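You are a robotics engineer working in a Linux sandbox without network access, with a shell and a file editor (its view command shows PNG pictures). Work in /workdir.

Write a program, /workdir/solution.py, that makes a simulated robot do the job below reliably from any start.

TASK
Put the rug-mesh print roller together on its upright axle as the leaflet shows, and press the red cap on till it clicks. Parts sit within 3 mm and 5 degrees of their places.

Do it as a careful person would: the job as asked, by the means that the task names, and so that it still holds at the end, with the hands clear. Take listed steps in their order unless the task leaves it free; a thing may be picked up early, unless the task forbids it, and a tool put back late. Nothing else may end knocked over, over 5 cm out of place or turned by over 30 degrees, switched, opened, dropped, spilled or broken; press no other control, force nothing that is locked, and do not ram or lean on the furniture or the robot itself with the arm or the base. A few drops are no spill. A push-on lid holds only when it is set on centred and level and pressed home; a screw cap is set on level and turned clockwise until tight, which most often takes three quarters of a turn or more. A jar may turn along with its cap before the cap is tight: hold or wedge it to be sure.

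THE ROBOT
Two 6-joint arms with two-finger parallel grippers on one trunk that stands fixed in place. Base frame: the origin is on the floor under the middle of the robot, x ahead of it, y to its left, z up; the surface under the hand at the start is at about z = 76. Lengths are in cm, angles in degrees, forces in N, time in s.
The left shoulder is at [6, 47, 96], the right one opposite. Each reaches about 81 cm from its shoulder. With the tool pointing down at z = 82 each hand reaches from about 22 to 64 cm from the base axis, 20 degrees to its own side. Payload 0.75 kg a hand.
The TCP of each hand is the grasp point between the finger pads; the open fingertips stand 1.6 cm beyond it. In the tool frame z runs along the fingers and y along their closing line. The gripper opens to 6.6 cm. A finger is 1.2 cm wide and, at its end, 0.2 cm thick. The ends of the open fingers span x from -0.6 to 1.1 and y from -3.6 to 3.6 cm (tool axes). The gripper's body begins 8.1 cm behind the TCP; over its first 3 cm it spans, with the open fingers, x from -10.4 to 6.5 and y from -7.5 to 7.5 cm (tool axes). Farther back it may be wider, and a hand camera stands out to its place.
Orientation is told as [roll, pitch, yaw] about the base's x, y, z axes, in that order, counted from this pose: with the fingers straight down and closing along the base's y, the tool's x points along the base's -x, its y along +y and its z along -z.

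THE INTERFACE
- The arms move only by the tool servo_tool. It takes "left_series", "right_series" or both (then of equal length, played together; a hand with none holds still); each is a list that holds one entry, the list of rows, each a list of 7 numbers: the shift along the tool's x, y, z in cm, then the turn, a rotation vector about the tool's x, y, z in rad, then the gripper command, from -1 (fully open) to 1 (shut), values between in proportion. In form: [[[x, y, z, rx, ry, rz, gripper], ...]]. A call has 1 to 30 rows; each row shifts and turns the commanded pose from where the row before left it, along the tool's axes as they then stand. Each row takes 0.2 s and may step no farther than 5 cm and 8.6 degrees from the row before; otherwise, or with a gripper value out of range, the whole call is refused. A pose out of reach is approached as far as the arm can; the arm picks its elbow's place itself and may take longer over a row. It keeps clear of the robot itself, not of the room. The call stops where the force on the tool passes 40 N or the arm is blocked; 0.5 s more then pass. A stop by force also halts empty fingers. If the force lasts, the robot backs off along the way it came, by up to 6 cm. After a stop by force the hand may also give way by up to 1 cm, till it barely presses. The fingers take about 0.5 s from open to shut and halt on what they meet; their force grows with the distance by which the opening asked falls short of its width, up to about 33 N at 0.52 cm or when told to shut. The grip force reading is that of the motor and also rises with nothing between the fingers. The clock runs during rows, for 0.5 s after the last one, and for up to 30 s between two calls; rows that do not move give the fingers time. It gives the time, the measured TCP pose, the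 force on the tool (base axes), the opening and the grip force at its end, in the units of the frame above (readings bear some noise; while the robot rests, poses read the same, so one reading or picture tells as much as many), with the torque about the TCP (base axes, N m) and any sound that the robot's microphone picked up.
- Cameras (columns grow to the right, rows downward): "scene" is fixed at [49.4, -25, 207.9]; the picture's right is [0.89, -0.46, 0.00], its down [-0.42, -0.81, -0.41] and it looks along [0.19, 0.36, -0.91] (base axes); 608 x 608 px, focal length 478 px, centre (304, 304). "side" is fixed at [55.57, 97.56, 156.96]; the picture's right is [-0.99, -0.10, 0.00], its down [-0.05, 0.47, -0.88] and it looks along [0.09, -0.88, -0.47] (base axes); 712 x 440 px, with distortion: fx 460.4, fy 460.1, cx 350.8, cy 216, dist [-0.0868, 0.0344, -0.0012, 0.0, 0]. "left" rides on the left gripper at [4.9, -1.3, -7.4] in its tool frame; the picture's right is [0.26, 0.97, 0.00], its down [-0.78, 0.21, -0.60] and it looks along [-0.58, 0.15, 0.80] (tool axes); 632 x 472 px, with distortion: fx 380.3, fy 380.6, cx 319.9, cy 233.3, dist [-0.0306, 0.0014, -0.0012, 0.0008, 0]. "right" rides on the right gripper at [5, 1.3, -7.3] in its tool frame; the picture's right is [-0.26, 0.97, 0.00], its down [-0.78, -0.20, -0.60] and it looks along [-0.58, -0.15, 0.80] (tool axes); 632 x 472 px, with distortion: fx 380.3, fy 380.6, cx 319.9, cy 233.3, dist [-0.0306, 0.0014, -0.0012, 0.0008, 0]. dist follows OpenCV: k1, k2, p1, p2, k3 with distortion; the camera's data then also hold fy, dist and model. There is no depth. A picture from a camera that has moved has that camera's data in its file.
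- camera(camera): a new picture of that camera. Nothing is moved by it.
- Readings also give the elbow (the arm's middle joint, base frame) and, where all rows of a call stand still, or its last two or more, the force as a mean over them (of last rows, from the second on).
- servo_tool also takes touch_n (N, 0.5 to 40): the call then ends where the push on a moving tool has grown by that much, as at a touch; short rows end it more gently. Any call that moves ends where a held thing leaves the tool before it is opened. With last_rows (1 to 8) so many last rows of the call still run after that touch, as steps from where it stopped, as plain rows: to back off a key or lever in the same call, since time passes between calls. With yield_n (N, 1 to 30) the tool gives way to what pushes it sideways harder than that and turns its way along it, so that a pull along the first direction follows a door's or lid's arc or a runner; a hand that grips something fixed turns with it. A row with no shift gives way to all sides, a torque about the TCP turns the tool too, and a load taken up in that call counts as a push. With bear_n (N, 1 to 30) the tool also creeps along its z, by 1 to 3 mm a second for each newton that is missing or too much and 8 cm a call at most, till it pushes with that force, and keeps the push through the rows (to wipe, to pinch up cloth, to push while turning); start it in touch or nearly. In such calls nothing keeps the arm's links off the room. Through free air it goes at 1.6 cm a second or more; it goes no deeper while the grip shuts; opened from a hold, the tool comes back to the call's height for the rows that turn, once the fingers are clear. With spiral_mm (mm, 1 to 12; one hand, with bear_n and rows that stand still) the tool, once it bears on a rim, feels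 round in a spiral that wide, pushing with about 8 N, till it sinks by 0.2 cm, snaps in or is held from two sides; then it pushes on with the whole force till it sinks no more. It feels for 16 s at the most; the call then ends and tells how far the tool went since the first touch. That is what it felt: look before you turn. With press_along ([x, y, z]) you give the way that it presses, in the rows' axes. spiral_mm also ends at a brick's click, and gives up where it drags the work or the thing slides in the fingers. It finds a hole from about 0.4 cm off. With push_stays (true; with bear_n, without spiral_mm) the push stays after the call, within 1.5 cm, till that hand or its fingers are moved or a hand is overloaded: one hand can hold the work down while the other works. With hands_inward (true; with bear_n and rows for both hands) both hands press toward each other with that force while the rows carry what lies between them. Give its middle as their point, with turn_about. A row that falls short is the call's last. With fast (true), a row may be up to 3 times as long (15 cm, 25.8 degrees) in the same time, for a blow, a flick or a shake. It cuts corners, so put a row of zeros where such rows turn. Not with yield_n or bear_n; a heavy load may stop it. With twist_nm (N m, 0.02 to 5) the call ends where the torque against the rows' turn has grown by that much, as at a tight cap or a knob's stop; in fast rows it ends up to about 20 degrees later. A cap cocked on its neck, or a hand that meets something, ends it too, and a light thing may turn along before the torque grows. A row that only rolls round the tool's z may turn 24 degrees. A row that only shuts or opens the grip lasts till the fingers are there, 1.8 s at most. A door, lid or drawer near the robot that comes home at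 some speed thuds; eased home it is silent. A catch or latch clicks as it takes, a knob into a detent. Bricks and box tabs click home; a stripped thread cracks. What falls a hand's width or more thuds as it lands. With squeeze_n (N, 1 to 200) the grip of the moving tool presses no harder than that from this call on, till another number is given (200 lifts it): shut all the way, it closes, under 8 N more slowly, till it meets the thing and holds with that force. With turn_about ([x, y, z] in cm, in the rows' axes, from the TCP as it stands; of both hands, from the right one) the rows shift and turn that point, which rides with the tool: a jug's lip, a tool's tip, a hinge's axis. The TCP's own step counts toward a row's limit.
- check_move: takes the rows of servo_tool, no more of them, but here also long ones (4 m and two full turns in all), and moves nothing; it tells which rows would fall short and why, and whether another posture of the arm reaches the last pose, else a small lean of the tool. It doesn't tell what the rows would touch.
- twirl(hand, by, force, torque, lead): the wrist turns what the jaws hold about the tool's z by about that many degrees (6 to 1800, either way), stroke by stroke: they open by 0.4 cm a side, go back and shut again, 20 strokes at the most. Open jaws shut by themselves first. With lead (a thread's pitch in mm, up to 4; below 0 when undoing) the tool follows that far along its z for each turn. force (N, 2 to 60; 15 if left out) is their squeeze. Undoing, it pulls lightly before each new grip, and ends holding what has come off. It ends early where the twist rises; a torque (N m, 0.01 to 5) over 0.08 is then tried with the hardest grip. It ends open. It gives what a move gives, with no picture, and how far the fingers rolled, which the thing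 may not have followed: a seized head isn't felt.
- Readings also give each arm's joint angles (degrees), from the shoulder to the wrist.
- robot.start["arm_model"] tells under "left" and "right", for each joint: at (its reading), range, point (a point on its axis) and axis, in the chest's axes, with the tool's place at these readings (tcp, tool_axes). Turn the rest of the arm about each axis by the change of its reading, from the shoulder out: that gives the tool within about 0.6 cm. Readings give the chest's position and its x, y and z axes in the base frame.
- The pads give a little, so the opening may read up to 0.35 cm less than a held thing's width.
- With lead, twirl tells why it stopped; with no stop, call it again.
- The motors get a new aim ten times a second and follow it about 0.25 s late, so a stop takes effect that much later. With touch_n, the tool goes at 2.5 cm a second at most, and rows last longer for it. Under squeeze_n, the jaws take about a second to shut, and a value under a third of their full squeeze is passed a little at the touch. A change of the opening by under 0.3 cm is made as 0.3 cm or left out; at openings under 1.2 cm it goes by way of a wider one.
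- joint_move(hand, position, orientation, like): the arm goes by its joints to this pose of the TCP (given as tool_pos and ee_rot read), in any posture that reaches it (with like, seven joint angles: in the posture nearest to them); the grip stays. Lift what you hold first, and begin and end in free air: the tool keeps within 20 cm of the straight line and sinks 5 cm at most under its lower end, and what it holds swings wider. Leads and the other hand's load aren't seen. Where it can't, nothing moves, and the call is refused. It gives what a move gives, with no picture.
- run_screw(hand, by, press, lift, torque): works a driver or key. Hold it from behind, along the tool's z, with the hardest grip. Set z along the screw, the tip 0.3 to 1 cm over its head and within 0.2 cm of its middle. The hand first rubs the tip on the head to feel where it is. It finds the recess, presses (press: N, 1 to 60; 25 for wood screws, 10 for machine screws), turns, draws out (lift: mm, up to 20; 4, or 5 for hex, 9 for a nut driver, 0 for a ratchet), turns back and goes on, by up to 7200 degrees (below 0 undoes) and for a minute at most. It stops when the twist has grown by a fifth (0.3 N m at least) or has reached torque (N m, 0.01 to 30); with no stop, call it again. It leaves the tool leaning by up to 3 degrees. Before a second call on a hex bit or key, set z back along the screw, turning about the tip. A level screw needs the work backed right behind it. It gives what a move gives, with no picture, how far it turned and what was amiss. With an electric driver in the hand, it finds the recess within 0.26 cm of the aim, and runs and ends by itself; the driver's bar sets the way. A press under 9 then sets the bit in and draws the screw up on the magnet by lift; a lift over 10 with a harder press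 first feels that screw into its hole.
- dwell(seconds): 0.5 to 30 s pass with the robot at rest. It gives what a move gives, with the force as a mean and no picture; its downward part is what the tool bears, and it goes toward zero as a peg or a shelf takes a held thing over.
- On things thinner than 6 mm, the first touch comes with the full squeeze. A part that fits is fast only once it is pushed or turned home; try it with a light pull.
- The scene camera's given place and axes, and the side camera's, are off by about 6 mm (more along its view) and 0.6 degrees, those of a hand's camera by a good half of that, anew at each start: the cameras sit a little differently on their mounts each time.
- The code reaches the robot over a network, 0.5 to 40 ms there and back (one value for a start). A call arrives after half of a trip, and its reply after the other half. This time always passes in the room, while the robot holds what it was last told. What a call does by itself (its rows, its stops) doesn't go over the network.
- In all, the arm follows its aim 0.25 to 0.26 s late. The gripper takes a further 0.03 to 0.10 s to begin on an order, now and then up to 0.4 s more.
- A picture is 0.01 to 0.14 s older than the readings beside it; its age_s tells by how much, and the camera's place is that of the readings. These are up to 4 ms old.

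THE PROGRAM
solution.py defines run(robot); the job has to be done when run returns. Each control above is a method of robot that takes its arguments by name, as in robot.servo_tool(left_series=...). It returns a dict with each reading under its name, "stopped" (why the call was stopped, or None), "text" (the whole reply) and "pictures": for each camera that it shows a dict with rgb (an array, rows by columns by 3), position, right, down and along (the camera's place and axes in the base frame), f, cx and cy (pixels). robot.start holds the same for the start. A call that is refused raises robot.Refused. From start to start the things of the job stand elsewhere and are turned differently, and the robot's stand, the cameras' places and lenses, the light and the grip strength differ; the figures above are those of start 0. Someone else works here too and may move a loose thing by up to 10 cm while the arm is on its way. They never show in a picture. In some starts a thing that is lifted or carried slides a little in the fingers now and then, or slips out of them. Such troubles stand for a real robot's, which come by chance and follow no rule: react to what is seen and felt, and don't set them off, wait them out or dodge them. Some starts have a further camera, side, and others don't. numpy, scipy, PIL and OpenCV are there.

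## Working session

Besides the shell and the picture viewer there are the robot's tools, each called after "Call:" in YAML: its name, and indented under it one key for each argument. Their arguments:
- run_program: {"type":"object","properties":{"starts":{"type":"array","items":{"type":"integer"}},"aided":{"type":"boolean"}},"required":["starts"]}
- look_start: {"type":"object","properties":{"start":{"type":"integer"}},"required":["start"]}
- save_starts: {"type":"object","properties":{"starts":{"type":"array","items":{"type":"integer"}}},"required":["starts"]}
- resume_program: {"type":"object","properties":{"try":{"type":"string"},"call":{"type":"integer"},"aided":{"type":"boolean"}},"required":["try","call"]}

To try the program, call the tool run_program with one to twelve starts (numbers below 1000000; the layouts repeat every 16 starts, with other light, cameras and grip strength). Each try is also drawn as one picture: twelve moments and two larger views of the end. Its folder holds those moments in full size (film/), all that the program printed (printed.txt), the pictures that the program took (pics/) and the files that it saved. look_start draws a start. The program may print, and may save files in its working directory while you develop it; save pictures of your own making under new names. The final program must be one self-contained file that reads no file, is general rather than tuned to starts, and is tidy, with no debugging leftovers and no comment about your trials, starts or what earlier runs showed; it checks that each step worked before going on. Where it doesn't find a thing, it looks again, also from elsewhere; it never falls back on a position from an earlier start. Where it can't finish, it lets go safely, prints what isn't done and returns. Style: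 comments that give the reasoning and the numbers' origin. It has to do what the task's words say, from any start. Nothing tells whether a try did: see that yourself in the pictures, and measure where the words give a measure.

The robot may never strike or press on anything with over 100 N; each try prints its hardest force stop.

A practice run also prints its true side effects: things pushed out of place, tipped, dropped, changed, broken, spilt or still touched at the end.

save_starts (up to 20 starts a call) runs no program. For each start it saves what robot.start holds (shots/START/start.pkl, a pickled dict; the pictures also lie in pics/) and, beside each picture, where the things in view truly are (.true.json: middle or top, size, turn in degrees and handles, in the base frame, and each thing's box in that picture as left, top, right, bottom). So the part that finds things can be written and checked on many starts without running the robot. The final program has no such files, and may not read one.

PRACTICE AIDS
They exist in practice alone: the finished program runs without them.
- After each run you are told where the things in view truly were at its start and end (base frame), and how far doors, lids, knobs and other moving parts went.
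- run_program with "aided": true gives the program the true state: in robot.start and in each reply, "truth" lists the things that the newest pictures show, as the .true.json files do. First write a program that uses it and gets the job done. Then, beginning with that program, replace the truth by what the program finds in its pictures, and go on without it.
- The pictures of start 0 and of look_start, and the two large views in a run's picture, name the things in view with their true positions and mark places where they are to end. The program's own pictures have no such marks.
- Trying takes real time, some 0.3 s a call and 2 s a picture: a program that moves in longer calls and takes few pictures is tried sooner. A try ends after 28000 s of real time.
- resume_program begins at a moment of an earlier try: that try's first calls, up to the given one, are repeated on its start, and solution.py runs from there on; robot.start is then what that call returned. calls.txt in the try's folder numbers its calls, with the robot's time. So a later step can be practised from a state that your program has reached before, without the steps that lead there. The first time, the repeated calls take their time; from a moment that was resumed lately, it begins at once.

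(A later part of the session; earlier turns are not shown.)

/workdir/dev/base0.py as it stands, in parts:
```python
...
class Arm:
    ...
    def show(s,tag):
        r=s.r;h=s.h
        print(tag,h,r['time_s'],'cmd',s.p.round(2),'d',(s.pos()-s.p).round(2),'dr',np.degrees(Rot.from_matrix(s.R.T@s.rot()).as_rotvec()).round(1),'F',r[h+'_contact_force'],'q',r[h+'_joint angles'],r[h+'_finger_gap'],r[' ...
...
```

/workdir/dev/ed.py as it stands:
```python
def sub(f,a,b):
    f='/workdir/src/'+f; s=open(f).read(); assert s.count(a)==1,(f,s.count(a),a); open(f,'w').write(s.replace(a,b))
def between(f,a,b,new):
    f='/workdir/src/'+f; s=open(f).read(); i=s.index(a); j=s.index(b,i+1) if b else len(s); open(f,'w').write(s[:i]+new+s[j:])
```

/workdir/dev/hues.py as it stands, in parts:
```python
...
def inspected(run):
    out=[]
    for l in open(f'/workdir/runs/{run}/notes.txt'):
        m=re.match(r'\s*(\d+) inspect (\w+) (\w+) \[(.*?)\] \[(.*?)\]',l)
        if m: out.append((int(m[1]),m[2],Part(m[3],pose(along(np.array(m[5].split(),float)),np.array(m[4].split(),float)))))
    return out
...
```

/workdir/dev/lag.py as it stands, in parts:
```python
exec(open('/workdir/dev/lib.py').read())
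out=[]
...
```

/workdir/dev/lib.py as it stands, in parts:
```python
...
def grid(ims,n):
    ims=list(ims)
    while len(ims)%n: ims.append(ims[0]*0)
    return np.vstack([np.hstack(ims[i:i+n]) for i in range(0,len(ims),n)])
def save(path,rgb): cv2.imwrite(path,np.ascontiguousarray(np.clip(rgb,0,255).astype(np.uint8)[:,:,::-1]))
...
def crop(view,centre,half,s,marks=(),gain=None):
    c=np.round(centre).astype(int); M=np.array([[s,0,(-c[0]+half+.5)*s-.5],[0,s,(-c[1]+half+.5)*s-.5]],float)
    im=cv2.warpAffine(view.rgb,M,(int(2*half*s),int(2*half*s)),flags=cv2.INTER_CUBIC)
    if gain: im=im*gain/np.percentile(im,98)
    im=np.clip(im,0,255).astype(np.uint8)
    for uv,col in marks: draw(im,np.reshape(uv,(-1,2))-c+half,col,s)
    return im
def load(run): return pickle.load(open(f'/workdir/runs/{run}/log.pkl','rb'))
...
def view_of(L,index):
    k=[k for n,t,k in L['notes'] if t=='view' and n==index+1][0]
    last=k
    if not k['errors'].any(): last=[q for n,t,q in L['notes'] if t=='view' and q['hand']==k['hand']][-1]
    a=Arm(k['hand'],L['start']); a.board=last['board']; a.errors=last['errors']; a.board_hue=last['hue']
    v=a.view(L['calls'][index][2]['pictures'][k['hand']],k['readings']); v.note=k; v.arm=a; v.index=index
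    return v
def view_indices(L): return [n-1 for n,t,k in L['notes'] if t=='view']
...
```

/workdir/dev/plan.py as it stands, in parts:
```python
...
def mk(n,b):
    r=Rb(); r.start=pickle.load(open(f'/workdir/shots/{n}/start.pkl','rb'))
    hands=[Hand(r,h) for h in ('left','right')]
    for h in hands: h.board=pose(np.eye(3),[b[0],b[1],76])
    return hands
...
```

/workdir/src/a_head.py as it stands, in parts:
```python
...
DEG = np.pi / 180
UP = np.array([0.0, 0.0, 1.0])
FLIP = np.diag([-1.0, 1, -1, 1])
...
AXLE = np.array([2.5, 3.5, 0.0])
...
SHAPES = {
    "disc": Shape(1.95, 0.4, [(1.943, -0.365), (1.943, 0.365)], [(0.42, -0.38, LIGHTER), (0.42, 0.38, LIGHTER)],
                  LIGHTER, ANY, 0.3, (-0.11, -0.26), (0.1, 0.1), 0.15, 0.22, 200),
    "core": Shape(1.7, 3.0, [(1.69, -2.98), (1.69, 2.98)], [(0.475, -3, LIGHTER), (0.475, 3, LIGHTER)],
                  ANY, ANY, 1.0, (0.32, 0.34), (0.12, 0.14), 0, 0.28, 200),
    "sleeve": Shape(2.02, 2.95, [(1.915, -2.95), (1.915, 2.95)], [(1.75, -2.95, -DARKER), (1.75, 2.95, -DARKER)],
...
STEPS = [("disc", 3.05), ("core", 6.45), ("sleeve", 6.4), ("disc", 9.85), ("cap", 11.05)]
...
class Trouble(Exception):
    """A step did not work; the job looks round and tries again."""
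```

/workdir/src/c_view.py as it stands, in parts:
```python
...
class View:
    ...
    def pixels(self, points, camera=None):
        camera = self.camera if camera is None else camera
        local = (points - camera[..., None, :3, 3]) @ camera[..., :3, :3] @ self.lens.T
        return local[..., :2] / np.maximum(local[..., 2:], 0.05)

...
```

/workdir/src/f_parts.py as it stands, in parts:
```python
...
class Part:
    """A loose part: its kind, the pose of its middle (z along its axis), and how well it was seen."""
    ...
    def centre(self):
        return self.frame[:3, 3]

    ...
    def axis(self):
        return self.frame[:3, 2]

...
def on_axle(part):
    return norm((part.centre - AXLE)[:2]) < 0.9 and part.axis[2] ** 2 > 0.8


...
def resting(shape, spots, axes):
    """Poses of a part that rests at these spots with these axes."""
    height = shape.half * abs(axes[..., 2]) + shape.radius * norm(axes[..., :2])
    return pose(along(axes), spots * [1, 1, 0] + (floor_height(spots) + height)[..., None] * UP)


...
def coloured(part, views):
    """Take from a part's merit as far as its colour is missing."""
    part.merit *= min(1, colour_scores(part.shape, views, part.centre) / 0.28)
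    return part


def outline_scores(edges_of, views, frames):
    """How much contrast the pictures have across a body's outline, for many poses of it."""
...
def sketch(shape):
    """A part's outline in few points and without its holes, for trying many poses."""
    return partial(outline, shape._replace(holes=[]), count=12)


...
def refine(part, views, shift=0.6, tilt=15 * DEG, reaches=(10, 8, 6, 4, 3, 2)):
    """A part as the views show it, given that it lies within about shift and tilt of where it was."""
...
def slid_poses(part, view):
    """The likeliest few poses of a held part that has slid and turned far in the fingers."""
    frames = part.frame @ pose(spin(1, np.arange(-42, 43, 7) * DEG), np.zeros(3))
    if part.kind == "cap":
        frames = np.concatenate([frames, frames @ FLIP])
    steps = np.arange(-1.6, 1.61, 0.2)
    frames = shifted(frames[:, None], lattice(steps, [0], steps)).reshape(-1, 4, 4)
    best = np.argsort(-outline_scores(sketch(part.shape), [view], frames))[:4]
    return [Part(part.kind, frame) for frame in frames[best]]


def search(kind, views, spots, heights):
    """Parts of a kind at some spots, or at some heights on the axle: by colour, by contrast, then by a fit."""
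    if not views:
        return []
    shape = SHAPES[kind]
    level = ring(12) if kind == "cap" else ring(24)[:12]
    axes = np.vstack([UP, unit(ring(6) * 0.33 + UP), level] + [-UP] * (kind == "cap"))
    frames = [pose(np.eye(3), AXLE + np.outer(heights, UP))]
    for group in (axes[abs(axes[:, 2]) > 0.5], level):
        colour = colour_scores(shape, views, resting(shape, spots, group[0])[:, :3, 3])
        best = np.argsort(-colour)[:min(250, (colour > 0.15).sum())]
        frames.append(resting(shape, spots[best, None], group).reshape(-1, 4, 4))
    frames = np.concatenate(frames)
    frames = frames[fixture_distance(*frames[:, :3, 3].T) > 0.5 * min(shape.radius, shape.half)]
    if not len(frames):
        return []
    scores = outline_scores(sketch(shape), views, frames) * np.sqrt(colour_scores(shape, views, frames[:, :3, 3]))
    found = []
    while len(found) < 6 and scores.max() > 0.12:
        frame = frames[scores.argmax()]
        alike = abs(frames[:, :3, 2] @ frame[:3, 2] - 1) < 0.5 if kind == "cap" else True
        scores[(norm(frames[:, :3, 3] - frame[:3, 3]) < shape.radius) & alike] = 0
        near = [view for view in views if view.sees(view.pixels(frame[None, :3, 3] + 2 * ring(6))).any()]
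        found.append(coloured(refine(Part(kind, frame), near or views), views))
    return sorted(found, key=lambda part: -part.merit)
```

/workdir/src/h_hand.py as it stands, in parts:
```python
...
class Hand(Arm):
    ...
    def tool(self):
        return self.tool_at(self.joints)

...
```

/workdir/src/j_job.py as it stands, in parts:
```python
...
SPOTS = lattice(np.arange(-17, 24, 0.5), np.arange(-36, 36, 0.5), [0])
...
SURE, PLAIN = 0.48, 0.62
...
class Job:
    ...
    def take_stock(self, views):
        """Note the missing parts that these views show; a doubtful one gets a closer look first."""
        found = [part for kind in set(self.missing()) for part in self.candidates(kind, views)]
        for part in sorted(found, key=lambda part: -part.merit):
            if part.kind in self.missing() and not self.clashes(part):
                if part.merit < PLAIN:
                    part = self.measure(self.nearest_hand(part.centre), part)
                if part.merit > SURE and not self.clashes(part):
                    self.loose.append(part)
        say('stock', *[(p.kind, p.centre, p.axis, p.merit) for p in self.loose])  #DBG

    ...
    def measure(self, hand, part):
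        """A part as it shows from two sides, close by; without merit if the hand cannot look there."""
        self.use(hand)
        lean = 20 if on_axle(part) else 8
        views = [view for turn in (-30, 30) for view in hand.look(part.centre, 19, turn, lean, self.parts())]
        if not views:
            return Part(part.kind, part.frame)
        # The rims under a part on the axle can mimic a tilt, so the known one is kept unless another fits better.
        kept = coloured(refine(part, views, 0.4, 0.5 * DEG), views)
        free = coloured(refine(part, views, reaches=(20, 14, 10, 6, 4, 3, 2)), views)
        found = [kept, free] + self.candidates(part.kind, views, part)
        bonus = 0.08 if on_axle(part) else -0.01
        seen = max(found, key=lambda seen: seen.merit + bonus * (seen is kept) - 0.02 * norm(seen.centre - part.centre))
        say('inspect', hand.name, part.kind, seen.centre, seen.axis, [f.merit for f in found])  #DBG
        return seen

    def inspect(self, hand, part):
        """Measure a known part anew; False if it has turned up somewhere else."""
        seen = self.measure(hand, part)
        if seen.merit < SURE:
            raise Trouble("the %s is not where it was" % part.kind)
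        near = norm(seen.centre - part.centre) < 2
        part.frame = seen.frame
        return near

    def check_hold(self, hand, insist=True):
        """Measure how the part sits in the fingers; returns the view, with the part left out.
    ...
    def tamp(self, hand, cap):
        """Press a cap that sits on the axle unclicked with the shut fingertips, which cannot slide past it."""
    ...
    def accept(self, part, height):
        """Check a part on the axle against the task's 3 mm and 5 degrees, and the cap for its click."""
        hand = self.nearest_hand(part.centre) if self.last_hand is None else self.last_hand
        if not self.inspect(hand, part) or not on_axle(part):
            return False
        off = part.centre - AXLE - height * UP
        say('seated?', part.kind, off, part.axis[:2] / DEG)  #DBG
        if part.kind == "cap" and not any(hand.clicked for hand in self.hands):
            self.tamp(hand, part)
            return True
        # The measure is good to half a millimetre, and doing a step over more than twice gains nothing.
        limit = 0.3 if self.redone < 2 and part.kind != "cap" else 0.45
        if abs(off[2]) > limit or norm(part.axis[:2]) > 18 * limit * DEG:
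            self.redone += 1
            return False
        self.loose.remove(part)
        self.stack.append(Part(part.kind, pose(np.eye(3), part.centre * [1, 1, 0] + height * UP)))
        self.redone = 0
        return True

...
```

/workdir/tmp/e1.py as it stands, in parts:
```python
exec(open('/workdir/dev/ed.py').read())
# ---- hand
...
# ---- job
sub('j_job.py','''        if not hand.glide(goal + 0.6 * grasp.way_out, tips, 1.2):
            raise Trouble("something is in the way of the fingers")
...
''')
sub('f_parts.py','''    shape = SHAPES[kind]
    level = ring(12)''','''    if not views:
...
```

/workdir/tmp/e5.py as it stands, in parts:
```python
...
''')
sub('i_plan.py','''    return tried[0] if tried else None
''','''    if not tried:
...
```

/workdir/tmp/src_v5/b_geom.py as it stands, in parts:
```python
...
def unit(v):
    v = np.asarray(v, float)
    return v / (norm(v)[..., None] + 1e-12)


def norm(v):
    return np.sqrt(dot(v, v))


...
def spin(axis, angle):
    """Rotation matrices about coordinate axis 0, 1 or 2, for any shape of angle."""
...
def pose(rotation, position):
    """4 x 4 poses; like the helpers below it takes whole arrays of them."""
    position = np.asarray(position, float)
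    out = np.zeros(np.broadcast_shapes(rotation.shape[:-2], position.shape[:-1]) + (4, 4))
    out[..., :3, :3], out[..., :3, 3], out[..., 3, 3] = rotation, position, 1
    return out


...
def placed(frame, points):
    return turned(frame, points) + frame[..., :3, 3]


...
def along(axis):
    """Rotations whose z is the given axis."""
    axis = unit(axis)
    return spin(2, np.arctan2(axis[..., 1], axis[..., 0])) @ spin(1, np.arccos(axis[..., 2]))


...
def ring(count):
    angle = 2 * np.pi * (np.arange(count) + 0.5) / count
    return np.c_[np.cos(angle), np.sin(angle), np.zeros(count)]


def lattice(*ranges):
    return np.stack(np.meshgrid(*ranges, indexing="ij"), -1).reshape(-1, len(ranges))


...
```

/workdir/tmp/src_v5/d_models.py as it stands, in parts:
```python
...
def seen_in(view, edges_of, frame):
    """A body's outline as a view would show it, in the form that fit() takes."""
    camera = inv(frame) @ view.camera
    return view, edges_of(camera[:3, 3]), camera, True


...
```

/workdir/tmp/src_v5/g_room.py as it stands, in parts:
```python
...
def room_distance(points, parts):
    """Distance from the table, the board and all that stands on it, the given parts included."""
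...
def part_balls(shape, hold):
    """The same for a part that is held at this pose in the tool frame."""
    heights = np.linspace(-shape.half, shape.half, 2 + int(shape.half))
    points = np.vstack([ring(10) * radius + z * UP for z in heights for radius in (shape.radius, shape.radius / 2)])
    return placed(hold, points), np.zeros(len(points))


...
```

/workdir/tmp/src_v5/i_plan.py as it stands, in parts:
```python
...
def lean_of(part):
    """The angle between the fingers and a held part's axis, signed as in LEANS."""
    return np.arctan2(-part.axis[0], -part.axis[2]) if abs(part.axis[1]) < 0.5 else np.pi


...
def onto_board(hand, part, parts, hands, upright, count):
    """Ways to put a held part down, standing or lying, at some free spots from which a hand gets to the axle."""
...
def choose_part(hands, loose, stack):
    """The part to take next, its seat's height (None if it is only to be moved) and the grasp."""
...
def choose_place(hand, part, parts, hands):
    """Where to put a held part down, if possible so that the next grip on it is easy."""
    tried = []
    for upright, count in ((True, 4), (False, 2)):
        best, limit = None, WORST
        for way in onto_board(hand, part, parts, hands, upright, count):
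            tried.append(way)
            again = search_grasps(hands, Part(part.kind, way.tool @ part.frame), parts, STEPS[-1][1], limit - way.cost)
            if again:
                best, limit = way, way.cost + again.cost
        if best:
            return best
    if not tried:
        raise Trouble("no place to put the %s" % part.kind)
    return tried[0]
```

View /workdir/tmp/a.png

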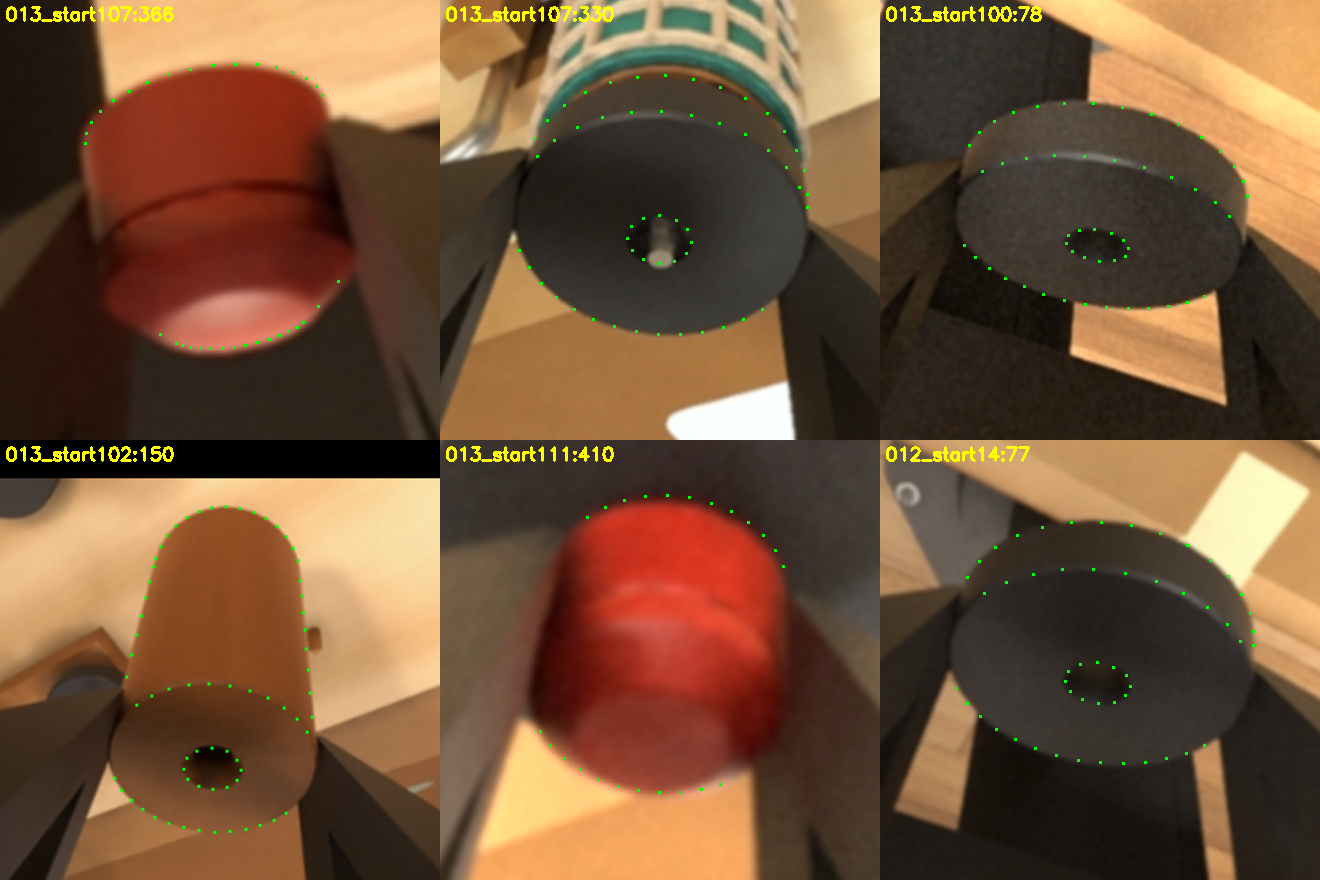

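```bash
cd /workdir; cat > dev/capv.py <<'E'
exec(open('/workdir/dev/lib.py').read())
L=load(sys.argv[1]); c=np.array(eval(sys.argv[2])); ims=[]
for n in sys.argv[3:]:
    v=view_of(L,int(n)-1)
    if v.note['held']: p=v.pixels(placed(v.tool,v.note['held'][1][None,:3,3]))[0]
    else: p=v.pixels(c[None])[0]
    im=crop(v,p,55,3,gain=235); cv2.putText(im,n,(5,25),0,.8,(255,255,0),2); ims.append(im)
save('/workdir/tmp/a.png',grid(ims,4))
E
grep camera runs/016_start411/calls.txt | awk '$1>715 && $1<770 {printf $1" "}'; python dev/capv.py 016_start411 "[-1.55,5.6,1.9]" 731 734 739 757; awk '$1>=897' runs/016_start411/notes.txt | grep -v " cal \|hold\|sight\|poised\|stock$\|hover\|board" | cut -c1-200 | uniq -f1 | head -50
```

```text
718 721 724 727 731 734 739 751 754 757 760 766 906 sunk [-0.02 0.15 0.59] (1.30 -2.00 4.50)
908 press 5 [-0.06 -0.01 -0.02] (-1.10 -0.40 4.40) None
909 press 10 [-0.06 0.00 -0.03] (-0.40 1.40 9.40) None
910 press 15 [-0.08 -0.02 -0.05] (-1.00 -1.30 14.70) None
911 press 20 [-0.08 0.01 -0.07] (-0.20 2.10 18.50) None
912 press 24 [-0.14 0.03 -0.10] (-2.00 2.80 21.80) None
913 press 28 [-0.14 0.11 -0.14] (-3.40 4.60 26.80) None
914 press 31 [-0.19 0.10 -0.18] (1.80 -1.70 32.30) None
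915 press 34 [-0.34 0.21 -0.38] (0.80 -0.10 33.40) None
929 inspect left cap [1.68 3.62 11.23] [-0.00 0.00 1.00] (0.53 0.52)
929 seated? cap [-0.82 0.12 0.18] [-0.01 0.01]
942 press 5 [0.02 -0.02 0.01] (-7.30 7.80 2.30) None
943 press 10 [0.11 0.01 -0.01] (-2.30 2.40 7.90) None
944 press 15 [0.18 -0.10 -0.13] (2.40 -2.50 11.00) None
945 press 20 [0.21 -0.16 -0.25] (0.30 0.70 14.00) None
946 press 24 [0.15 0.34 -1.06] (2.30 -0.90 18.00) None
947 press 28 [0.31 0.34 -1.10] (3.60 -3.00 27.10) thud
948 press 31 [0.33 0.34 -1.10] (3.10 -0.30 30.70) None
949 press 34 [0.22 0.37 -1.11] (-7.20 8.80 32.40) None
958 inspect left cap [1.77 3.69 11.27] [-0.00 0.00 1.00] (0.00 0.00)
958 TROUBLE the cap is not where it was
1086 TROUBLE the cap was not found
1601 calls 1601 pics 392 real 3282.95 cpu 210.32
```

View /workdir/tmp/a.png

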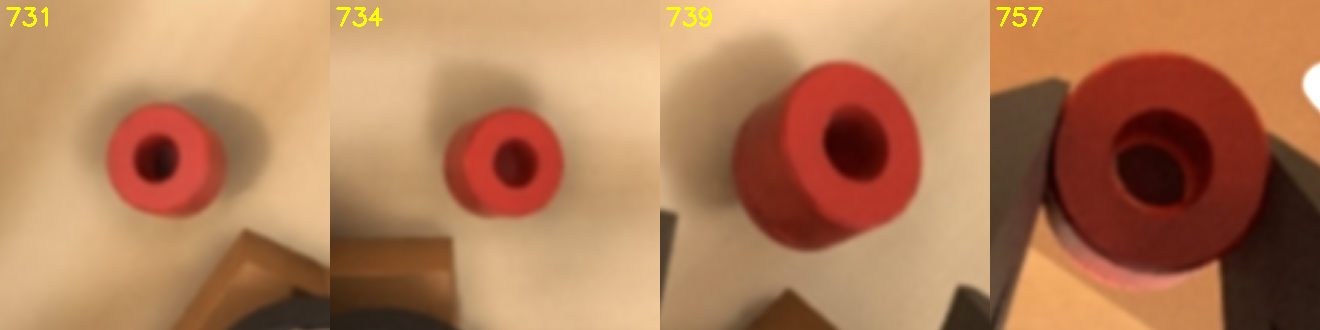

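```bash
cd /workdir; cat > tmp/e2.py <<'E'
exec(open('/workdir/dev/ed.py').read())
sub('f_parts.py','''    axes = np.vstack([UP, unit(ring(6) * 0.33 + UP), level] + [-UP] * (kind == "cap"))
''','''    # A part may lean on something. Only the cap's ends differ; it can also rest on its top or the bevel round it.
    steep = np.vstack([UP, unit(ring(6) / 3 + UP), unit(ring(8) + UP)])
    steep = np.vstack([steep, -steep]) if kind == "cap" else steep
''')
sub('f_parts.py','for group in (axes[abs(axes[:, 2]) > 0.5], level):','for group in (steep, level):')
sub('f_parts.py','''    """A part's outline in few points and without its holes, for trying many poses."""
    return partial(outline, shape._replace(holes=[]), count=12)''','''    """A part's outline in few points, for trying many poses. Only a lone hole is kept: it tells the ends apart."""
    return partial(outline, shape._replace(holes=shape.holes if len(shape.holes) == 1 else []), count=12)''')
sub('f_parts.py','''    frames = part.frame @ pose(spin(1, np.arange(-42, 43, 7) * DEG), np.zeros(3))
    if part.kind == "cap":
        frames = np.concatenate([frames, frames @ FLIP])
''','''    angles = np.arange(0, 360, 10) if part.kind == "cap" else np.arange(-42, 43, 7)
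    frames = part.frame @ pose(spin(1, angles * DEG), np.zeros(3))
''')
E
python tmp/e2.py
cat > dev/capt.py <<'E'
exec(open('/workdir/dev/lib.py').read())
ims=[]
for run in sys.argv[1:]:
    L=load(run); lines=open(f'/workdir/runs/{run}/notes.txt').read().splitlines(); VI=view_indices(L)
    for l in lines:
        w=l.replace('[',' ').replace(']',' ').split()
        if len(w)>3 and w[1]=='inspect' and w[3]=='cap':
            n=int(w[0]); c=np.array(w[4:7],float); a=np.array(w[7:10],float)
            if c[2]>8: continue
            V=[view_of(L,i) for i in [i for i in VI if i<n][-2:]]
            t=time.time(); F=search('cap',V,SPOTS,[]); b=F[0]
            other=[f for f in F if f.axis@b.axis<0.7]
            print(run,n,'was',a,'now',b.centre-c,b.axis.round(2),'%.2f'%b.merit,'| other',[(round(f.merit,2)) for f in other[:2]],'%.1fs'%(time.time()-t))
            if abs(b.axis[2]-1)>0.05 or abs(a[2]-1)>0.05:
                for v in V:
                    _,e,cam,_=seen_in(v,partial(outline,b.shape),b.frame)
                    ims.append(crop(v,v.pixels(b.centre[None])[0],40,2,[(v.pixels(e.points[e.weight>0],cam),(0,255,0))],gain=235))
save('/workdir/tmp/a.png',grid(ims,8))
E
python dev/capt.py $(ls runs | grep "^016") 015_start222 015_start313 015_start315 012_start14 014_start221
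```

```text
016_start401 60 was [-0. -0.  1.] now [ 0.     0.005 -0.002] [0.02 0.01 1.  ] 0.88 | other [np.float64(0.72), np.float64(0.69)] 0.7s
016_start401 645 was [-0.    0.01  1.  ] now [0.    0.007 0.002] [0.01 0.03 1.  ] 0.88 | other [np.float64(0.72), np.float64(0.68)] 0.7s
016_start401 734 was [ 0.98 -0.2   0.02] now [-0.001 -0.004  0.003] [ 0.98 -0.2   0.02] 0.84 | other [np.float64(0.67), np.float64(0.66)] 0.7s
016_start401 770 was [ 0.23 -0.97  0.08] now [-0.002  0.005  0.002] [ 0.23 -0.97  0.07] 0.88 | other [np.float64(0.61), np.float64(0.58)] 0.9s
016_start401 806 was [ 0. -0.  1.] now [ 0.006 -0.004  0.001] [ 0.02 -0.02  1.  ] 0.87 | other [np.float64(0.71), np.float64(0.66)] 0.7s
016_start402 555 was [-0.02  0.02  1.  ] now [ 0.003 -0.042 -0.266] [-0.01 -1.    0.02] 0.64 | other [np.float64(0.62), np.float64(0.53)] 0.7s
016_start402 635 was [-0.02  0.    1.  ] now [0.006 0.004 0.004] [-0.02  0.01  1.  ] 0.84 | other [np.float64(0.67), np.float64(0.63)] 0.8s
016_start403 588 was [-0. -0.  1.] now [ 0.003 -0.005 -0.002] [-0. -0.  1.] 0.88 | other [np.float64(0.73), np.float64(0.64)] 0.7s
016_start403 669 was [-0.    0.01  1.  ] now [-0.002  0.     0.006] [0.02 0.   1.  ] 0.85 | other [np.float64(0.69), np.float64(0.66)] 0.7s
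016_start406 516 was [-0.02 -0.01  1.  ] now [ 0.002 -0.003  0.004] [-0.   -0.02  1.  ] 0.87 | other [np.float64(0.68), np.float64(0.66)] 0.7s
016_start406 598 was [-0.01  0.01  1.  ] now [ 0.005  0.003 -0.001] [ 0.01 -0.    1.  ] 0.86 | other [np.float64(0.7), np.float64(0.67)] 0.7s
016_start408 546 was [-0.    0.01  1.  ] now [0.004 0.005 0.009] [0.02 0.03 1.  ] 0.88 | other [np.float64(0.73), np.float64(0.66)] 0.7s
016_start408 626 was [0.02 0.01 1.  ] now [ 0.001  0.002 -0.   ] [0.02 0.01 1.  ] 0.88 | other [np.float64(0.67), np.float64(0.66)] 0.6s
016_start410 530 was [0.   0.01 1.  ] now [-0.001  0.003  0.002] [0.   0.01 1.  ] 0.84 | other [np.float64(0.68), np.float64(0.66)] 0.7s
016_start410 611 was [0.   0.01 1.  ] now [-0.004  0.    -0.003] [0.   0.01 1.  ] 0.85 | other [np.float64(0.69), np.float64(0.64)] 0.7s
016_start411 60 was [-0.05 -0.02  1.  ] now [ 0.054  0.046 -0.013] [0.25 0.31 0.92] 0.71 | other [np.float64(0.7), np.float64(0.56)] 0.6s
016_start411 645 was [-0.06 -0.03  1.  ] now [ 0.001  0.005 -0.003] [-0.06 -0.03  1.  ] 0.80 | other [np.float64(0.67), np.float64(0.66)] 0.7s
016_start411 734 was [-0.07 -0.72  0.69] now [ 0.068  0.041 -0.11 ] [ 0.56 -0.38 -0.74] 0.83 | other [np.float64(0.68), np.float64(0.67)] 0.7s
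015_start222 60 was [-0.1  -0.14  0.99] now [-0.039  0.031 -0.038] [-0.86 -0.01  0.51] 0.66 | other [np.float64(0.57), np.float64(0.57)] 0.7s
015_start222 392 was [-1.    0.03  0.03] now [ 0.003 -0.002  0.003] [-1.    0.03  0.03] 0.68 | other [np.float64(0.62), np.float64(0.6)] 0.7s
015_start222 425 was [-0.01 -0.01  1.  ] now [0.004 0.009 0.002] [0.01 0.01 1.  ] 0.87 | other [np.float64(0.68), np.float64(0.67)] 0.6s
015_start313 389 was [-0.02 -0.02  1.  ] now [ 0.006  0.003 -0.001] [ 0.   -0.01  1.  ] 0.85 | other [np.float64(0.69), np.float64(0.68)] 0.7s
015_start315 60 was [-0.   -0.02  1.  ] now [ 0.049  0.047 -0.018] [0.15 0.14 0.98] 0.70 | other [np.float64(0.63), np.float64(0.6)] 0.7s
015_start315 358 was [-0.06 -0.03  1.  ] now [ 0.001  0.003 -0.002] [-0.04 -0.03  1.  ] 0.80 | other [np.float64(0.63), np.float64(0.63)] 0.8s
012_start14 360 was [-1.    0.08 -0.02] now [ 0.005 -0.     0.001] [-1.    0.08 -0.02] 0.65 | other [np.float64(0.53), np.float64(0.5)] 0.7s
012_start14 393 was [0. 0. 1.] now [0.04  0.008 0.016] [0.23 0.08 0.97] 0.80 | other [np.float64(0.67), np.float64(0.67)] 0.7s
014_start221 367 was [-0.01 -0.    1.  ] now [ 0.002 -0.002  0.   ] [-0.01 -0.    1.  ] 0.87 | other [np.float64(0.72), np.float64(0.69)] 0.7s
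```

View /workdir/tmp/a.png

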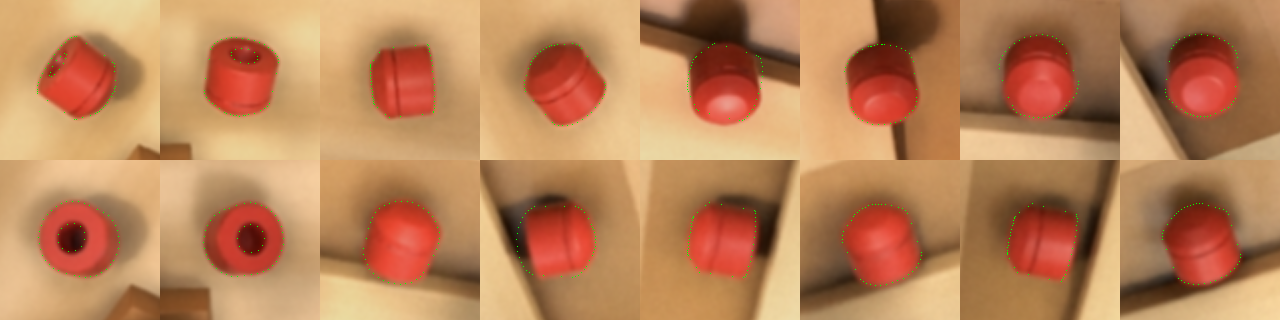

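```bash
cd /workdir; cat > tmp/e3.py <<'E'
exec(open('/workdir/dev/ed.py').read())
sub('f_parts.py','''def search(kind, views, spots, heights):''','''def best_turned(part, views):
    """The cap is nearly as long as wide and roughly fits its outline in any turn, so all turns are tried."""
    axes = np.vstack([ring(int(24 * np.sin(tilt)) + 1) * np.sin(tilt) + np.cos(tilt) * UP
                      for tilt in np.arange(0, 181, 15) * DEG])
    frames = pose(along(axes), part.centre + lattice(*[np.arange(-2, 3) * 0.12] * 3)[:, None])
    scores = outline_scores(sketch(part.shape), views, frames.reshape(-1, 4, 4)).reshape(-1, len(axes))
    frames, scores, found = frames[scores.argmax(0), np.arange(len(axes))], scores.max(0), [part]
    for _ in range(6):
        frame = frames[scores.argmax()]
        scores[axes @ frame[:3, 2] > np.cos(25 * DEG)] = -1
        found.append(coloured(refine(Part(part.kind, frame), views, 0.3, reaches=(4, 3, 3, 2, 2)), views))
    return max(found, key=lambda seen: seen.merit)


def search(kind, views, spots, heights):''')
sub('j_job.py','''        say('inspect', hand.name,''','''        if part.kind == "cap" and not on_axle(seen):
            seen = best_turned(seen, views)
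        say('inspect', hand.name,''')
E
python tmp/e3.py; sed -i 's/t=time.time(); F=search(.cap.,V,SPOTS,\[\]); b=F\[0\]/F=search("cap",V,SPOTS,[]); t=time.time(); b=best_turned(F[0],V)/; s/^            print(run,n/            if b.merit<0.8 or b.axis@a<0.99: print(run,n/' dev/capt.py;  python dev/capt.py $(ls runs | grep "^01[2-6]")
```

```text
012_start14 360 was [-1.    0.08 -0.02] now [0.002 0.004 0.01 ] [-1.    0.06 -0.02] 0.66 | other [np.float64(0.53), np.float64(0.5)] 1.4s
013_start107 349 was [-0.03 -0.02  1.  ] now [-0.    -0.003  0.001] [-0.04 -0.02  1.  ] 0.80 | other [np.float64(0.65), np.float64(0.65)] 1.3s
014_start220 395 was [-0.05  0.01  1.  ] now [ 0.003 -0.     0.011] [-0.02 -0.01  1.  ] 0.80 | other [np.float64(0.67), np.float64(0.66)] 1.2s
015_start222 60 was [-0.1  -0.14  0.99] now [-0.069  0.051 -0.122] [-0.98  0.06  0.19] 0.75 | other [np.float64(0.57), np.float64(0.57)] 1.2s
015_start222 392 was [-1.    0.03  0.03] now [ 0.003 -0.002  0.003] [-1.    0.03  0.03] 0.68 | other [np.float64(0.62), np.float64(0.6)] 1.0s
015_start315 60 was [-0.   -0.02  1.  ] now [0.001 0.003 0.003] [-0. -0.  1.] 0.77 | other [np.float64(0.63), np.float64(0.6)] 1.1s
015_start315 358 was [-0.06 -0.03  1.  ] now [ 0.001  0.003 -0.002] [-0.04 -0.03  1.  ] 0.80 | other [np.float64(0.63), np.float64(0.63)] 1.0s
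016_start411 645 was [-0.06 -0.03  1.  ] now [ 0.001  0.005 -0.003] [-0.06 -0.03  1.  ] 0.80 | other [np.float64(0.67), np.float64(0.66)] 1.0s
016_start411 734 was [-0.07 -0.72  0.69] now [ 0.068  0.041 -0.11 ] [ 0.56 -0.38 -0.74] 0.83 | other [np.float64(0.68), np.float64(0.67)] 0.9s
```

View /workdir/tmp/a.png

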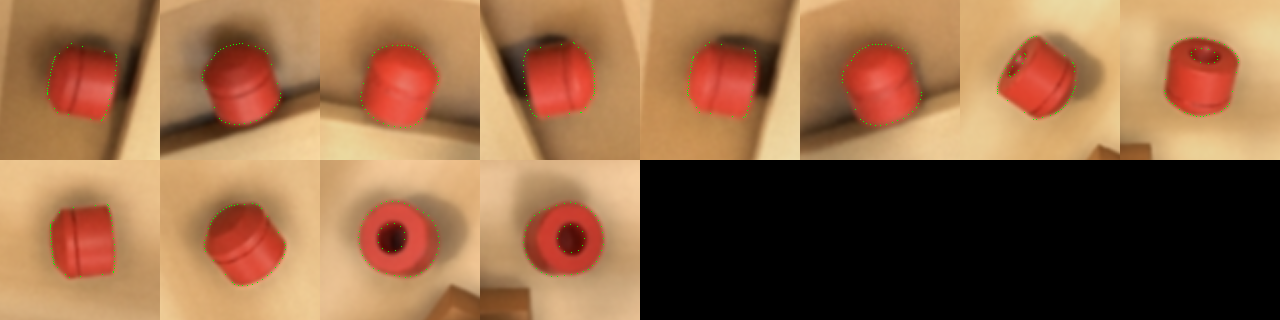

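```bash
cd /workdir; cat > tmp/e4.py <<'E'
exec(open('/workdir/dev/ed.py').read())
sub('i_plan.py','''    if not tried:
        raise Trouble("no place''','''    # A cap that has its hole towards the hand can only be stood on its top.
    tried = tried or onto_board(hand, Part(part.kind, part.frame @ FLIP), parts, hands, True, 1)
    if not tried:
        raise Trouble("no place''')
sub('j_job.py','''        """Note the missing parts that these views show; a doubtful one gets a closer look first."""''',
'''        """Note the missing parts that these views show.

        A faint one gets a closer look first, and so does one from a pair of views, which may misjudge its distance.
        """''')
sub('j_job.py','if part.merit < PLAIN:','if part.merit < PLAIN or len(views) <= 2:')
sub('j_job.py','''        part.frame = seen.frame
        return near''','''        part.frame, part.merit = seen.frame, seen.merit
        return near''')
sub('j_job.py','''            self.tamp(hand, part)
            return True
''','''            # Unless it plainly sits on the tip, a push would flick it away; it is then taken off and set on anew.
            if part.merit < PLAIN or norm(off[:2]) > 0.6 or part.axis[2] < np.cos(10 * DEG):
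                return False
            self.tamp(hand, part)
            return True
''')
E
python tmp/e4.py; head -20 dev/rand.py; cat > dev/holdt.py <<'E'
exec(open('/workdir/dev/lib.py').read())
L=load('016_start411')
class H: pass
for n in (751,754,757,760,766):
    v=view_of(L,n-1); h=H(); h.picture=lambda: v; h.held=Part(*v.note['held']); h.mount=v.arm.mount; h.gap=1.55
    t=time.time(); Job.check_hold(None,h); print(time.time()-t)
E
python dev/holdt.py
```

```text
__name__='x'
exec(open('/workdir/dev/plan.py').read())
for seed in range(int(sys.argv[1]),int(sys.argv[2])):
    rng=np.random.default_rng(seed)
    b=[(41.5,5),(41.5,-5),(36.5,0),(41.5,0)][seed%4]
    loose=[]
    for k in ('disc','core','sleeve','disc','cap'):
        sh=SHAPES[k]
        while True:
            p=np.array([rng.uniform(-11,11),rng.uniform(-26,26),0]); ax=UP
            over=max(abs(p[0])-9,abs(p[1])-24)
            d=np.array([np.sign(p[0]),0,0]) if abs(p[0])-9>abs(p[1])-24 else np.array([0,np.sign(p[1]),0])
            if over<0: c=p+(0.9+sh.half)*UP
            elif over>sh.radius: c=p+sh.half*UP
            elif k=='disc':
                t=np.interp(over,[0,.5,1.9],[26,22,14])*DEG; ax=UP*np.cos(t)+d*np.sin(t); c=p+(1.95*np.sin(t)+.4*np.cos(t))*UP
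            else:
                ax=unit(spin(2,rng.normal(0,.4))@d); c=p+d*(4 if k!='cap' else 1.2)+sh.radius*UP
            P=Part(k,pose(along(ax),c+[0,0,.02]))
            pts=part_balls(sh,P.frame)[0]
hold cap [0.22 0.01 1.14] moved [0.16 0.01 -0.45] 33.00 0.02 0.28 (0.44) 1.55
0.5347321033477783
hold cap [0.09 -0.00 1.40] moved [-0.12 -0.01 0.26] 152.64 0.10 0.32 (0.44 0.61) 1.55
0.4785583019256592
hold cap [0.10 -0.00 1.41] moved [-0.14 -0.02 0.29] 152.91 0.15 0.38 (0.41 0.61) 1.55
0.4486088752746582
hold cap [0.12 -0.01 1.37] moved [0.14 -0.02 0.10] 152.86 0.15 0.41 (0.41 0.57 0.58) 1.55
0.4473087787628174
hold cap [0.11 -0.01 1.38] moved [0.15 -0.02 0.10] 152.89 0.17 0.44 (0.41 0.59 0.60) 1.55
0.4606497287750244
```

```bash
cd /workdir; cat dev/plan.py | head -50 | cut -c1-170; tail -8 dev/rand.py | cut -c1-200
```

```text
exec(open('/workdir/dev/lib.py').read())
class Rb: pass
def simulate(hands,loose,s):
    stack=[]; t0=time.time(); n=0
    while len(stack)<5 and n<12:
        n+=1
        try: p,z,g=choose_part(hands,loose,stack); k=p.kind
        except Trouble as t: s+="| NONE %s %s"%(t,[(p.kind,p.centre.round(1).tolist()) for p in loose]); break
        if not g: s+='| %s NONE (%.1f %.1f)'%(k,*p.centre[:2]); break
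        others=[o for o in loose+stack if o is not p]; hold=inv(g.tool)@p.frame
        if hold[2,2]>1e-6 and k!='cap': hold=hold@FLIP
        held=Part(k,hold)
        s+='| %s%s %s c%.1f b%.0f%s%s'%(k,'' if z else '*',g.hand.name[0],g.cost,lean_of(held)/DEG,' tight' if g.opening<g.width+1 else '',' ax' if g.way_out[2]<.999 else
        if g.direct:
            l=onto_axle(g.hand,held,z,others); s+=' d%.1f '%l.drop
            loose.remove(p); stack.append(Part(k,pose(np.eye(3),AXLE+z*UP))); continue
        l=choose_place(g.hand,held,others,hands); p.frame=l.tool@hold; s+=' ->%.0f,%.0f%s '%(*p.centre[:2],'' if p.axis[2]>.9 else 'L')
    print(s,'%.0fs'%(time.time()-t0),flush=True)
def mk(n,b):
    r=Rb(); r.start=pickle.load(open(f'/workdir/shots/{n}/start.pkl','rb'))
    hands=[Hand(r,h) for h in ('left','right')]
    for h in hands: h.board=pose(np.eye(3),[b[0],b[1],76])
    return hands
if __name__=='__main__':
  for n in map(int,sys.argv[1:]) if sys.argv[1:] else range(16):
    T=json.load(open(f'/workdir/shots/{n}/pics/000_scene.true.json')); T=T if isinstance(T,list) else T['things']
    b=[t for t in T if t['name']=='roller project board'][0]['centre']
    loose=[]
    for k,c,t in true_parts(T):
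        ax=UP
        if t['tilt']:
            tl=t['tilt']*DEG; d=np.array([np.sign(c[0]),0,0]) if abs(c[1])<24 else np.array([0,np.sign(c[1]),0])
            if t['tilt']>60: d=unit([1,.3,0]) if k!='cap' else unit([.8,.6,0])
            ax=UP*np.cos(tl)+d*np.sin(tl)
        loose.append(Part(k,pose(along(ax),c+[0,0,.02])))
    simulate(mk(n,b),loose,'%2d '%n)
                t=np.interp(over,[0,.5,1.9],[26,22,14])*DEG; ax=UP*np.cos(t)+d*np.sin(t); c=p+(1.95*np.sin(t)+.4*np.cos(t))*UP
            else:
                ax=unit(spin(2,rng.normal(0,.4))@d); c=p+d*(4 if k!='cap' else 1.2)+sh.radius*UP
            P=Part(k,pose(along(ax),c+[0,0,.02]))
            pts=part_balls(sh,P.frame)[0]
            if fixture_distance(*pts.T).min()>0.7 and all(norm((c-o.centre)[:2])>5.5 for o in loose) and all(norm(c[:2]-q[:2])>sh.radius+q[2]+.3 for q in np.array(POSTS)) and min(norm(c[:2]+b-[6,47]),
        loose.append(P)
    simulate(mk(0,b),loose,'%2d '%seed)
```

```bash
cd /workdir; cat > dev/dropplan.py <<'E'
__name__='x'
exec(open('/workdir/dev/plan.py').read())
# one dropped part at a random resting pose, the stack grown up to its step
for seed in range(int(sys.argv[1]),int(sys.argv[2])):
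    rng=np.random.default_rng(seed); b=[(41.5,5),(41.5,-5),(36.5,0),(41.5,0)][seed%4]; hands=mk(0,b)
    step=[4,4,4,1,2,3,0][seed%7]; k=STEPS[step][0]; sh=SHAPES[k]
    stack=[Part(kk,pose(np.eye(3),AXLE+z*UP)) for kk,z in STEPS[:step]]
    while True:
        p=np.array([rng.normal(0,7),rng.normal(2,10),0]); a=rng.uniform(0,6.3); d=np.array([np.cos(a),np.sin(a),0])
        t={'cap':rng.choice([0,90,90,138,180]),'disc':0}.get(k,rng.choice([0,90,90,90]))*DEG
        ax=UP*np.cos(t)+d*np.sin(t); P=Part(k,resting(sh,p,ax)); P.frame[2,3]+=0.02-(0.2 if abs(t-138*DEG)<.01 else 0)
        pts=part_balls(sh,P.frame)[0]; pts[:,2]=np.maximum(pts[:,2],P.centre[2])
        if p[0]>-13 and room_distance(pts,stack).min()>0.05: break
    s='%d %s (%.1f %.1f) t%.0f '%(seed,k,*p[:2],t/DEG); ok=False
    for n in range(5):
        try: _,z,g=choose_part(hands,[P],stack)
        except Trouble as e: s+='NONE'; break
        hold=inv(g.tool)@P.frame
        if hold[2,2]>1e-6 and k!='cap': hold=hold@FLIP
        held=Part(k,hold); s+='| c%.0f b%.0f'%(g.cost,lean_of(held)/DEG)
        if g.direct: ok=True; break
        l=choose_place(g.hand,held,stack,hands); P.frame=l.tool@hold; s+=' ->%.0f,%.0f z%.1f'%(*P.centre[:2],P.axis[2])
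    if not ok or n>1: print(s,'' if ok else 'FAIL',flush=True)
print('done')
E
(timeout 560 python dev/dropplan.py 0 70 > tmp/d1.txt &  timeout 560 python dev/dropplan.py 70 140 > tmp/d2.txt; wait); cat tmp/d1.txt tmp/d2.txt
```

```text
0 cap (-3.7 5.6) t180 | c16 b-135 ->-6,-14 z0.0| c11 b45 ->-3,10 z1.0| c0 b14 
1 cap (2.4 10.2) t180 | c17 b-135 ->-3,10 z0.0| c11 b45 ->-6,8 z1.0| c0 b22 
2 cap (1.3 -3.2) t90 NONE FAIL
7 cap (-3.2 -7.9) t90 | c12 b90 ->-6,-4 z0.0| c11 b45 ->-4,-3 z1.0| c0 b22 
8 cap (-12.2 -11.4) t138 | c13 b-120 ->0,21 z0.0| c9 b45 ->-6,-8 z1.0| c0 b22 
9 cap (-5.6 4.4) t138 | c13 b-120 ->0,-21 z0.0| c11 b-38 ->-6,-3 z1.0| c0 b30 
14 cap (7.2 -6.8) t180 | c17 b-135 ->-6,-10 z0.0| c10 b45 ->-4,9 z1.0| c0 b14 
15 cap (-10.0 -7.4) t180 | c16 b-135 ->-2,21 z0.0| c11 b-38 ->0,21 z1.0| c1 b14 
21 cap (2.5 17.1) t90 | c12 b90 ->-3,10 z0.0| c11 b45 ->-6,8 z1.0| c0 b22 
22 cap (-2.5 -5.0) t90 | c13 b180 ->-4,-3 z0.0| c11 b-45 ->-6,-10 z1.0| c0 b30 
23 cap (3.0 -19.3) t90 | c12 b90 ->-6,-4 z0.0| c11 b45 ->-4,-3 z1.0| c0 b22 
28 cap (-8.4 3.3) t138 | c12 b120 ->-6,-14 z0.0| c11 b45 ->-3,10 z1.0| c0 b14 
29 cap (-2.7 2.5) t138 | c13 b-135 ->-2,-21 z0.0| c11 b-38 ->-6,-3 z1.0| c0 b30 
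30 cap (11.0 9.4) t138 | c15 b120 ->-6,-10 z0.0| c12 b-90 ->-4,-3 z-0.0| c12 b-90 ->-4,-3 z-0.0| c12 b-90 ->-4,-3 z-0.0| c12 b-90 ->-4,-3 z-0.0 FAIL
34 disc (1.4 -4.1) t0 NONE FAIL
35 cap (-8.0 9.7) t90 | c12 b90 ->2,14 z0.0| c12 b90 ->2,14 z0.0| c12 b90 ->2,14 z0.0| c12 b90 ->2,14 z0.0| c12 b90 ->2,14 z0.0 FAIL
36 cap (-7.8 -0.9) t180 | c16 b-135 ->-2,21 z0.0| c9 b45 ->-6,-8 z1.0| c0 b22 
37 cap (6.3 -2.6) t180 | c20 b-135 ->-2,-21 z0.0| c11 b-38 ->-6,-3 z1.0| c0 b30 
43 cap (1.7 8.8) t90 | c13 b180 ->2,14 z0.0| c10 b45 ->-4,-3 z1.0| c0 b22 
49 cap (4.0 15.8) t90 | c12 b-90 ->-3,10 z-0.0| c11 b45 ->-6,8 z1.0| c0 b22 
50 cap (11.7 0.1) t180 | c15 b-138 ->-2,21 z0.0| c12 b-90 ->-4,9 z-0.0| c10 b45 ->-4,9 z1.0| c0 b14 
51 cap (-4.0 -4.2) t90 | c12 b90 ->-6,-4 z0.0| c11 b45 ->-4,-3 z1.0| c0 b22 
56 cap (-5.9 5.2) t138 | c15 b-135 ->-1,21 z0.0| c9 b45 ->-6,-8 z1.0| c0 b22 
57 cap (2.3 6.6) t180 | c17 b-135 ->-3,10 z0.0| c11 b45 ->-6,8 z1.0| c0 b22 
58 cap (-4.0 2.9) t138 | c12 b-135 ->-4,9 z0.0| c10 b45 ->-4,9 z1.0| c0 b14 
63 cap (5.0 25.2) t90 | c15 b-90 ->2,14 z-0.0| c10 b45 ->-4,-3 z1.0| c0 b22 
65 cap (-7.8 4.0) t180 | c16 b-138 ->-2,-21 z0.0| c12 b-90 ->-4,-2 z-0.0| c12 b-45 ->-6,-3 z1.0| c0 b30 
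66 core (3.8 -3.4) t90 NONE FAIL
done
71 cap (0.3 7.2) t90 | c13 b105 ->2,14 z0.0| c12 b90 ->2,14 z0.0| c12 b90 ->2,14 z0.0| c12 b90 ->2,14 z0.0| c12 b90 ->2,14 z0.0 FAIL
77 cap (3.0 -3.7) t180 NONE FAIL
79 cap (4.3 -5.3) t90 NONE FAIL
83 disc (6.2 -3.2) t0 NONE FAIL
84 cap (-10.8 -1.6) t90 | c13 b180 ->-4,-2 z0.0| c11 b45 ->-6,-8 z1.0| c0 b22 
91 cap (0.9 9.2) t180 | c16 b-138 ->-2,21 z0.0| c10 b45 ->-4,-3 z1.0| c0 b22 
92 cap (-2.9 13.0) t138 | c15 b-135 ->-1,21 z0.0| c9 b45 ->-6,-8 z1.0| c0 b22 
93 cap (7.8 -6.1) t90 | c15 b-90 ->-4,-2 z-0.0| c10 b45 ->-3,10 z1.0| c0 b30 
99 cap (-12.3 18.8) t180 | c15 b-135 ->-6,-8 z0.0| c12 b180 ->-6,-4 z0.0| c12 b90 ->-6,-4 z0.0| c11 b45 ->-4,-3 z1.0| c0 b22 
100 cap (-8.1 4.9) t90 | c12 b-90 ->2,14 z-0.0| c10 b45 ->-6,-8 z1.0| c0 b22 
105 cap (-0.4 14.5) t138 | c13 b120 ->-3,10 z0.0| c11 b45 ->-6,8 z1.0| c0 b22 
106 cap (6.2 5.2) t138 | c14 b120 ->-6,-10 z0.0| c12 b-90 ->-4,-3 z-0.0| c12 b-90 ->-4,-3 z-0.0| c12 b-90 ->-4,-3 z-0.0| c12 b-90 ->-4,-3 z-0.0 FAIL
107 cap (2.7 -16.9) t90 | c13 b180 ->-6,-9 z0.0| c10 b45 ->-4,-3 z1.0| c0 b22 
113 cap (11.2 7.3) t90 NONE FAIL
114 cap (-6.0 4.1) t90 | c12 b-90 ->-4,9 z-0.0| c10 b45 ->-4,9 z1.0| c0 b14 
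119 cap (-5.8 19.9) t90 | c12 b90 ->2,14 z0.0| c12 b90 ->2,14 z0.0| c12 b90 ->2,14 z0.0| c12 b90 ->2,14 z0.0| c12 b90 ->2,14 z0.0 FAIL
121 cap (-1.7 -3.8) t180 | c16 b-135 ->-2,-21 z0.0| c11 b-38 ->-6,-3 z1.0| c0 b30 
127 cap (-11.3 -16.3) t180 | c16 b135 ->-4,-3 z0.0| c13 b180 ->-6,-4 z0.0| c12 b90 ->-6,-4 z0.0| c11 b45 ->-4,-3 z1.0| c0 b22 
133 cap (10.2 9.9) t138 NONE FAIL
134 cap (7.4 1.6) t90 | c16 b180 ->-4,-3 z0.0| c11 b-45 ->-6,-10 z1.0| c0 b30 
135 cap (19.0 -7.5) t138 | c19 b-135 ->-6,-8 z0.0| c12 b180 ->-6,-4 z0.0| c12 b90 ->-6,-4 z0.0| c11 b45 ->-4,-3 z1.0| c0 b22 
done
```

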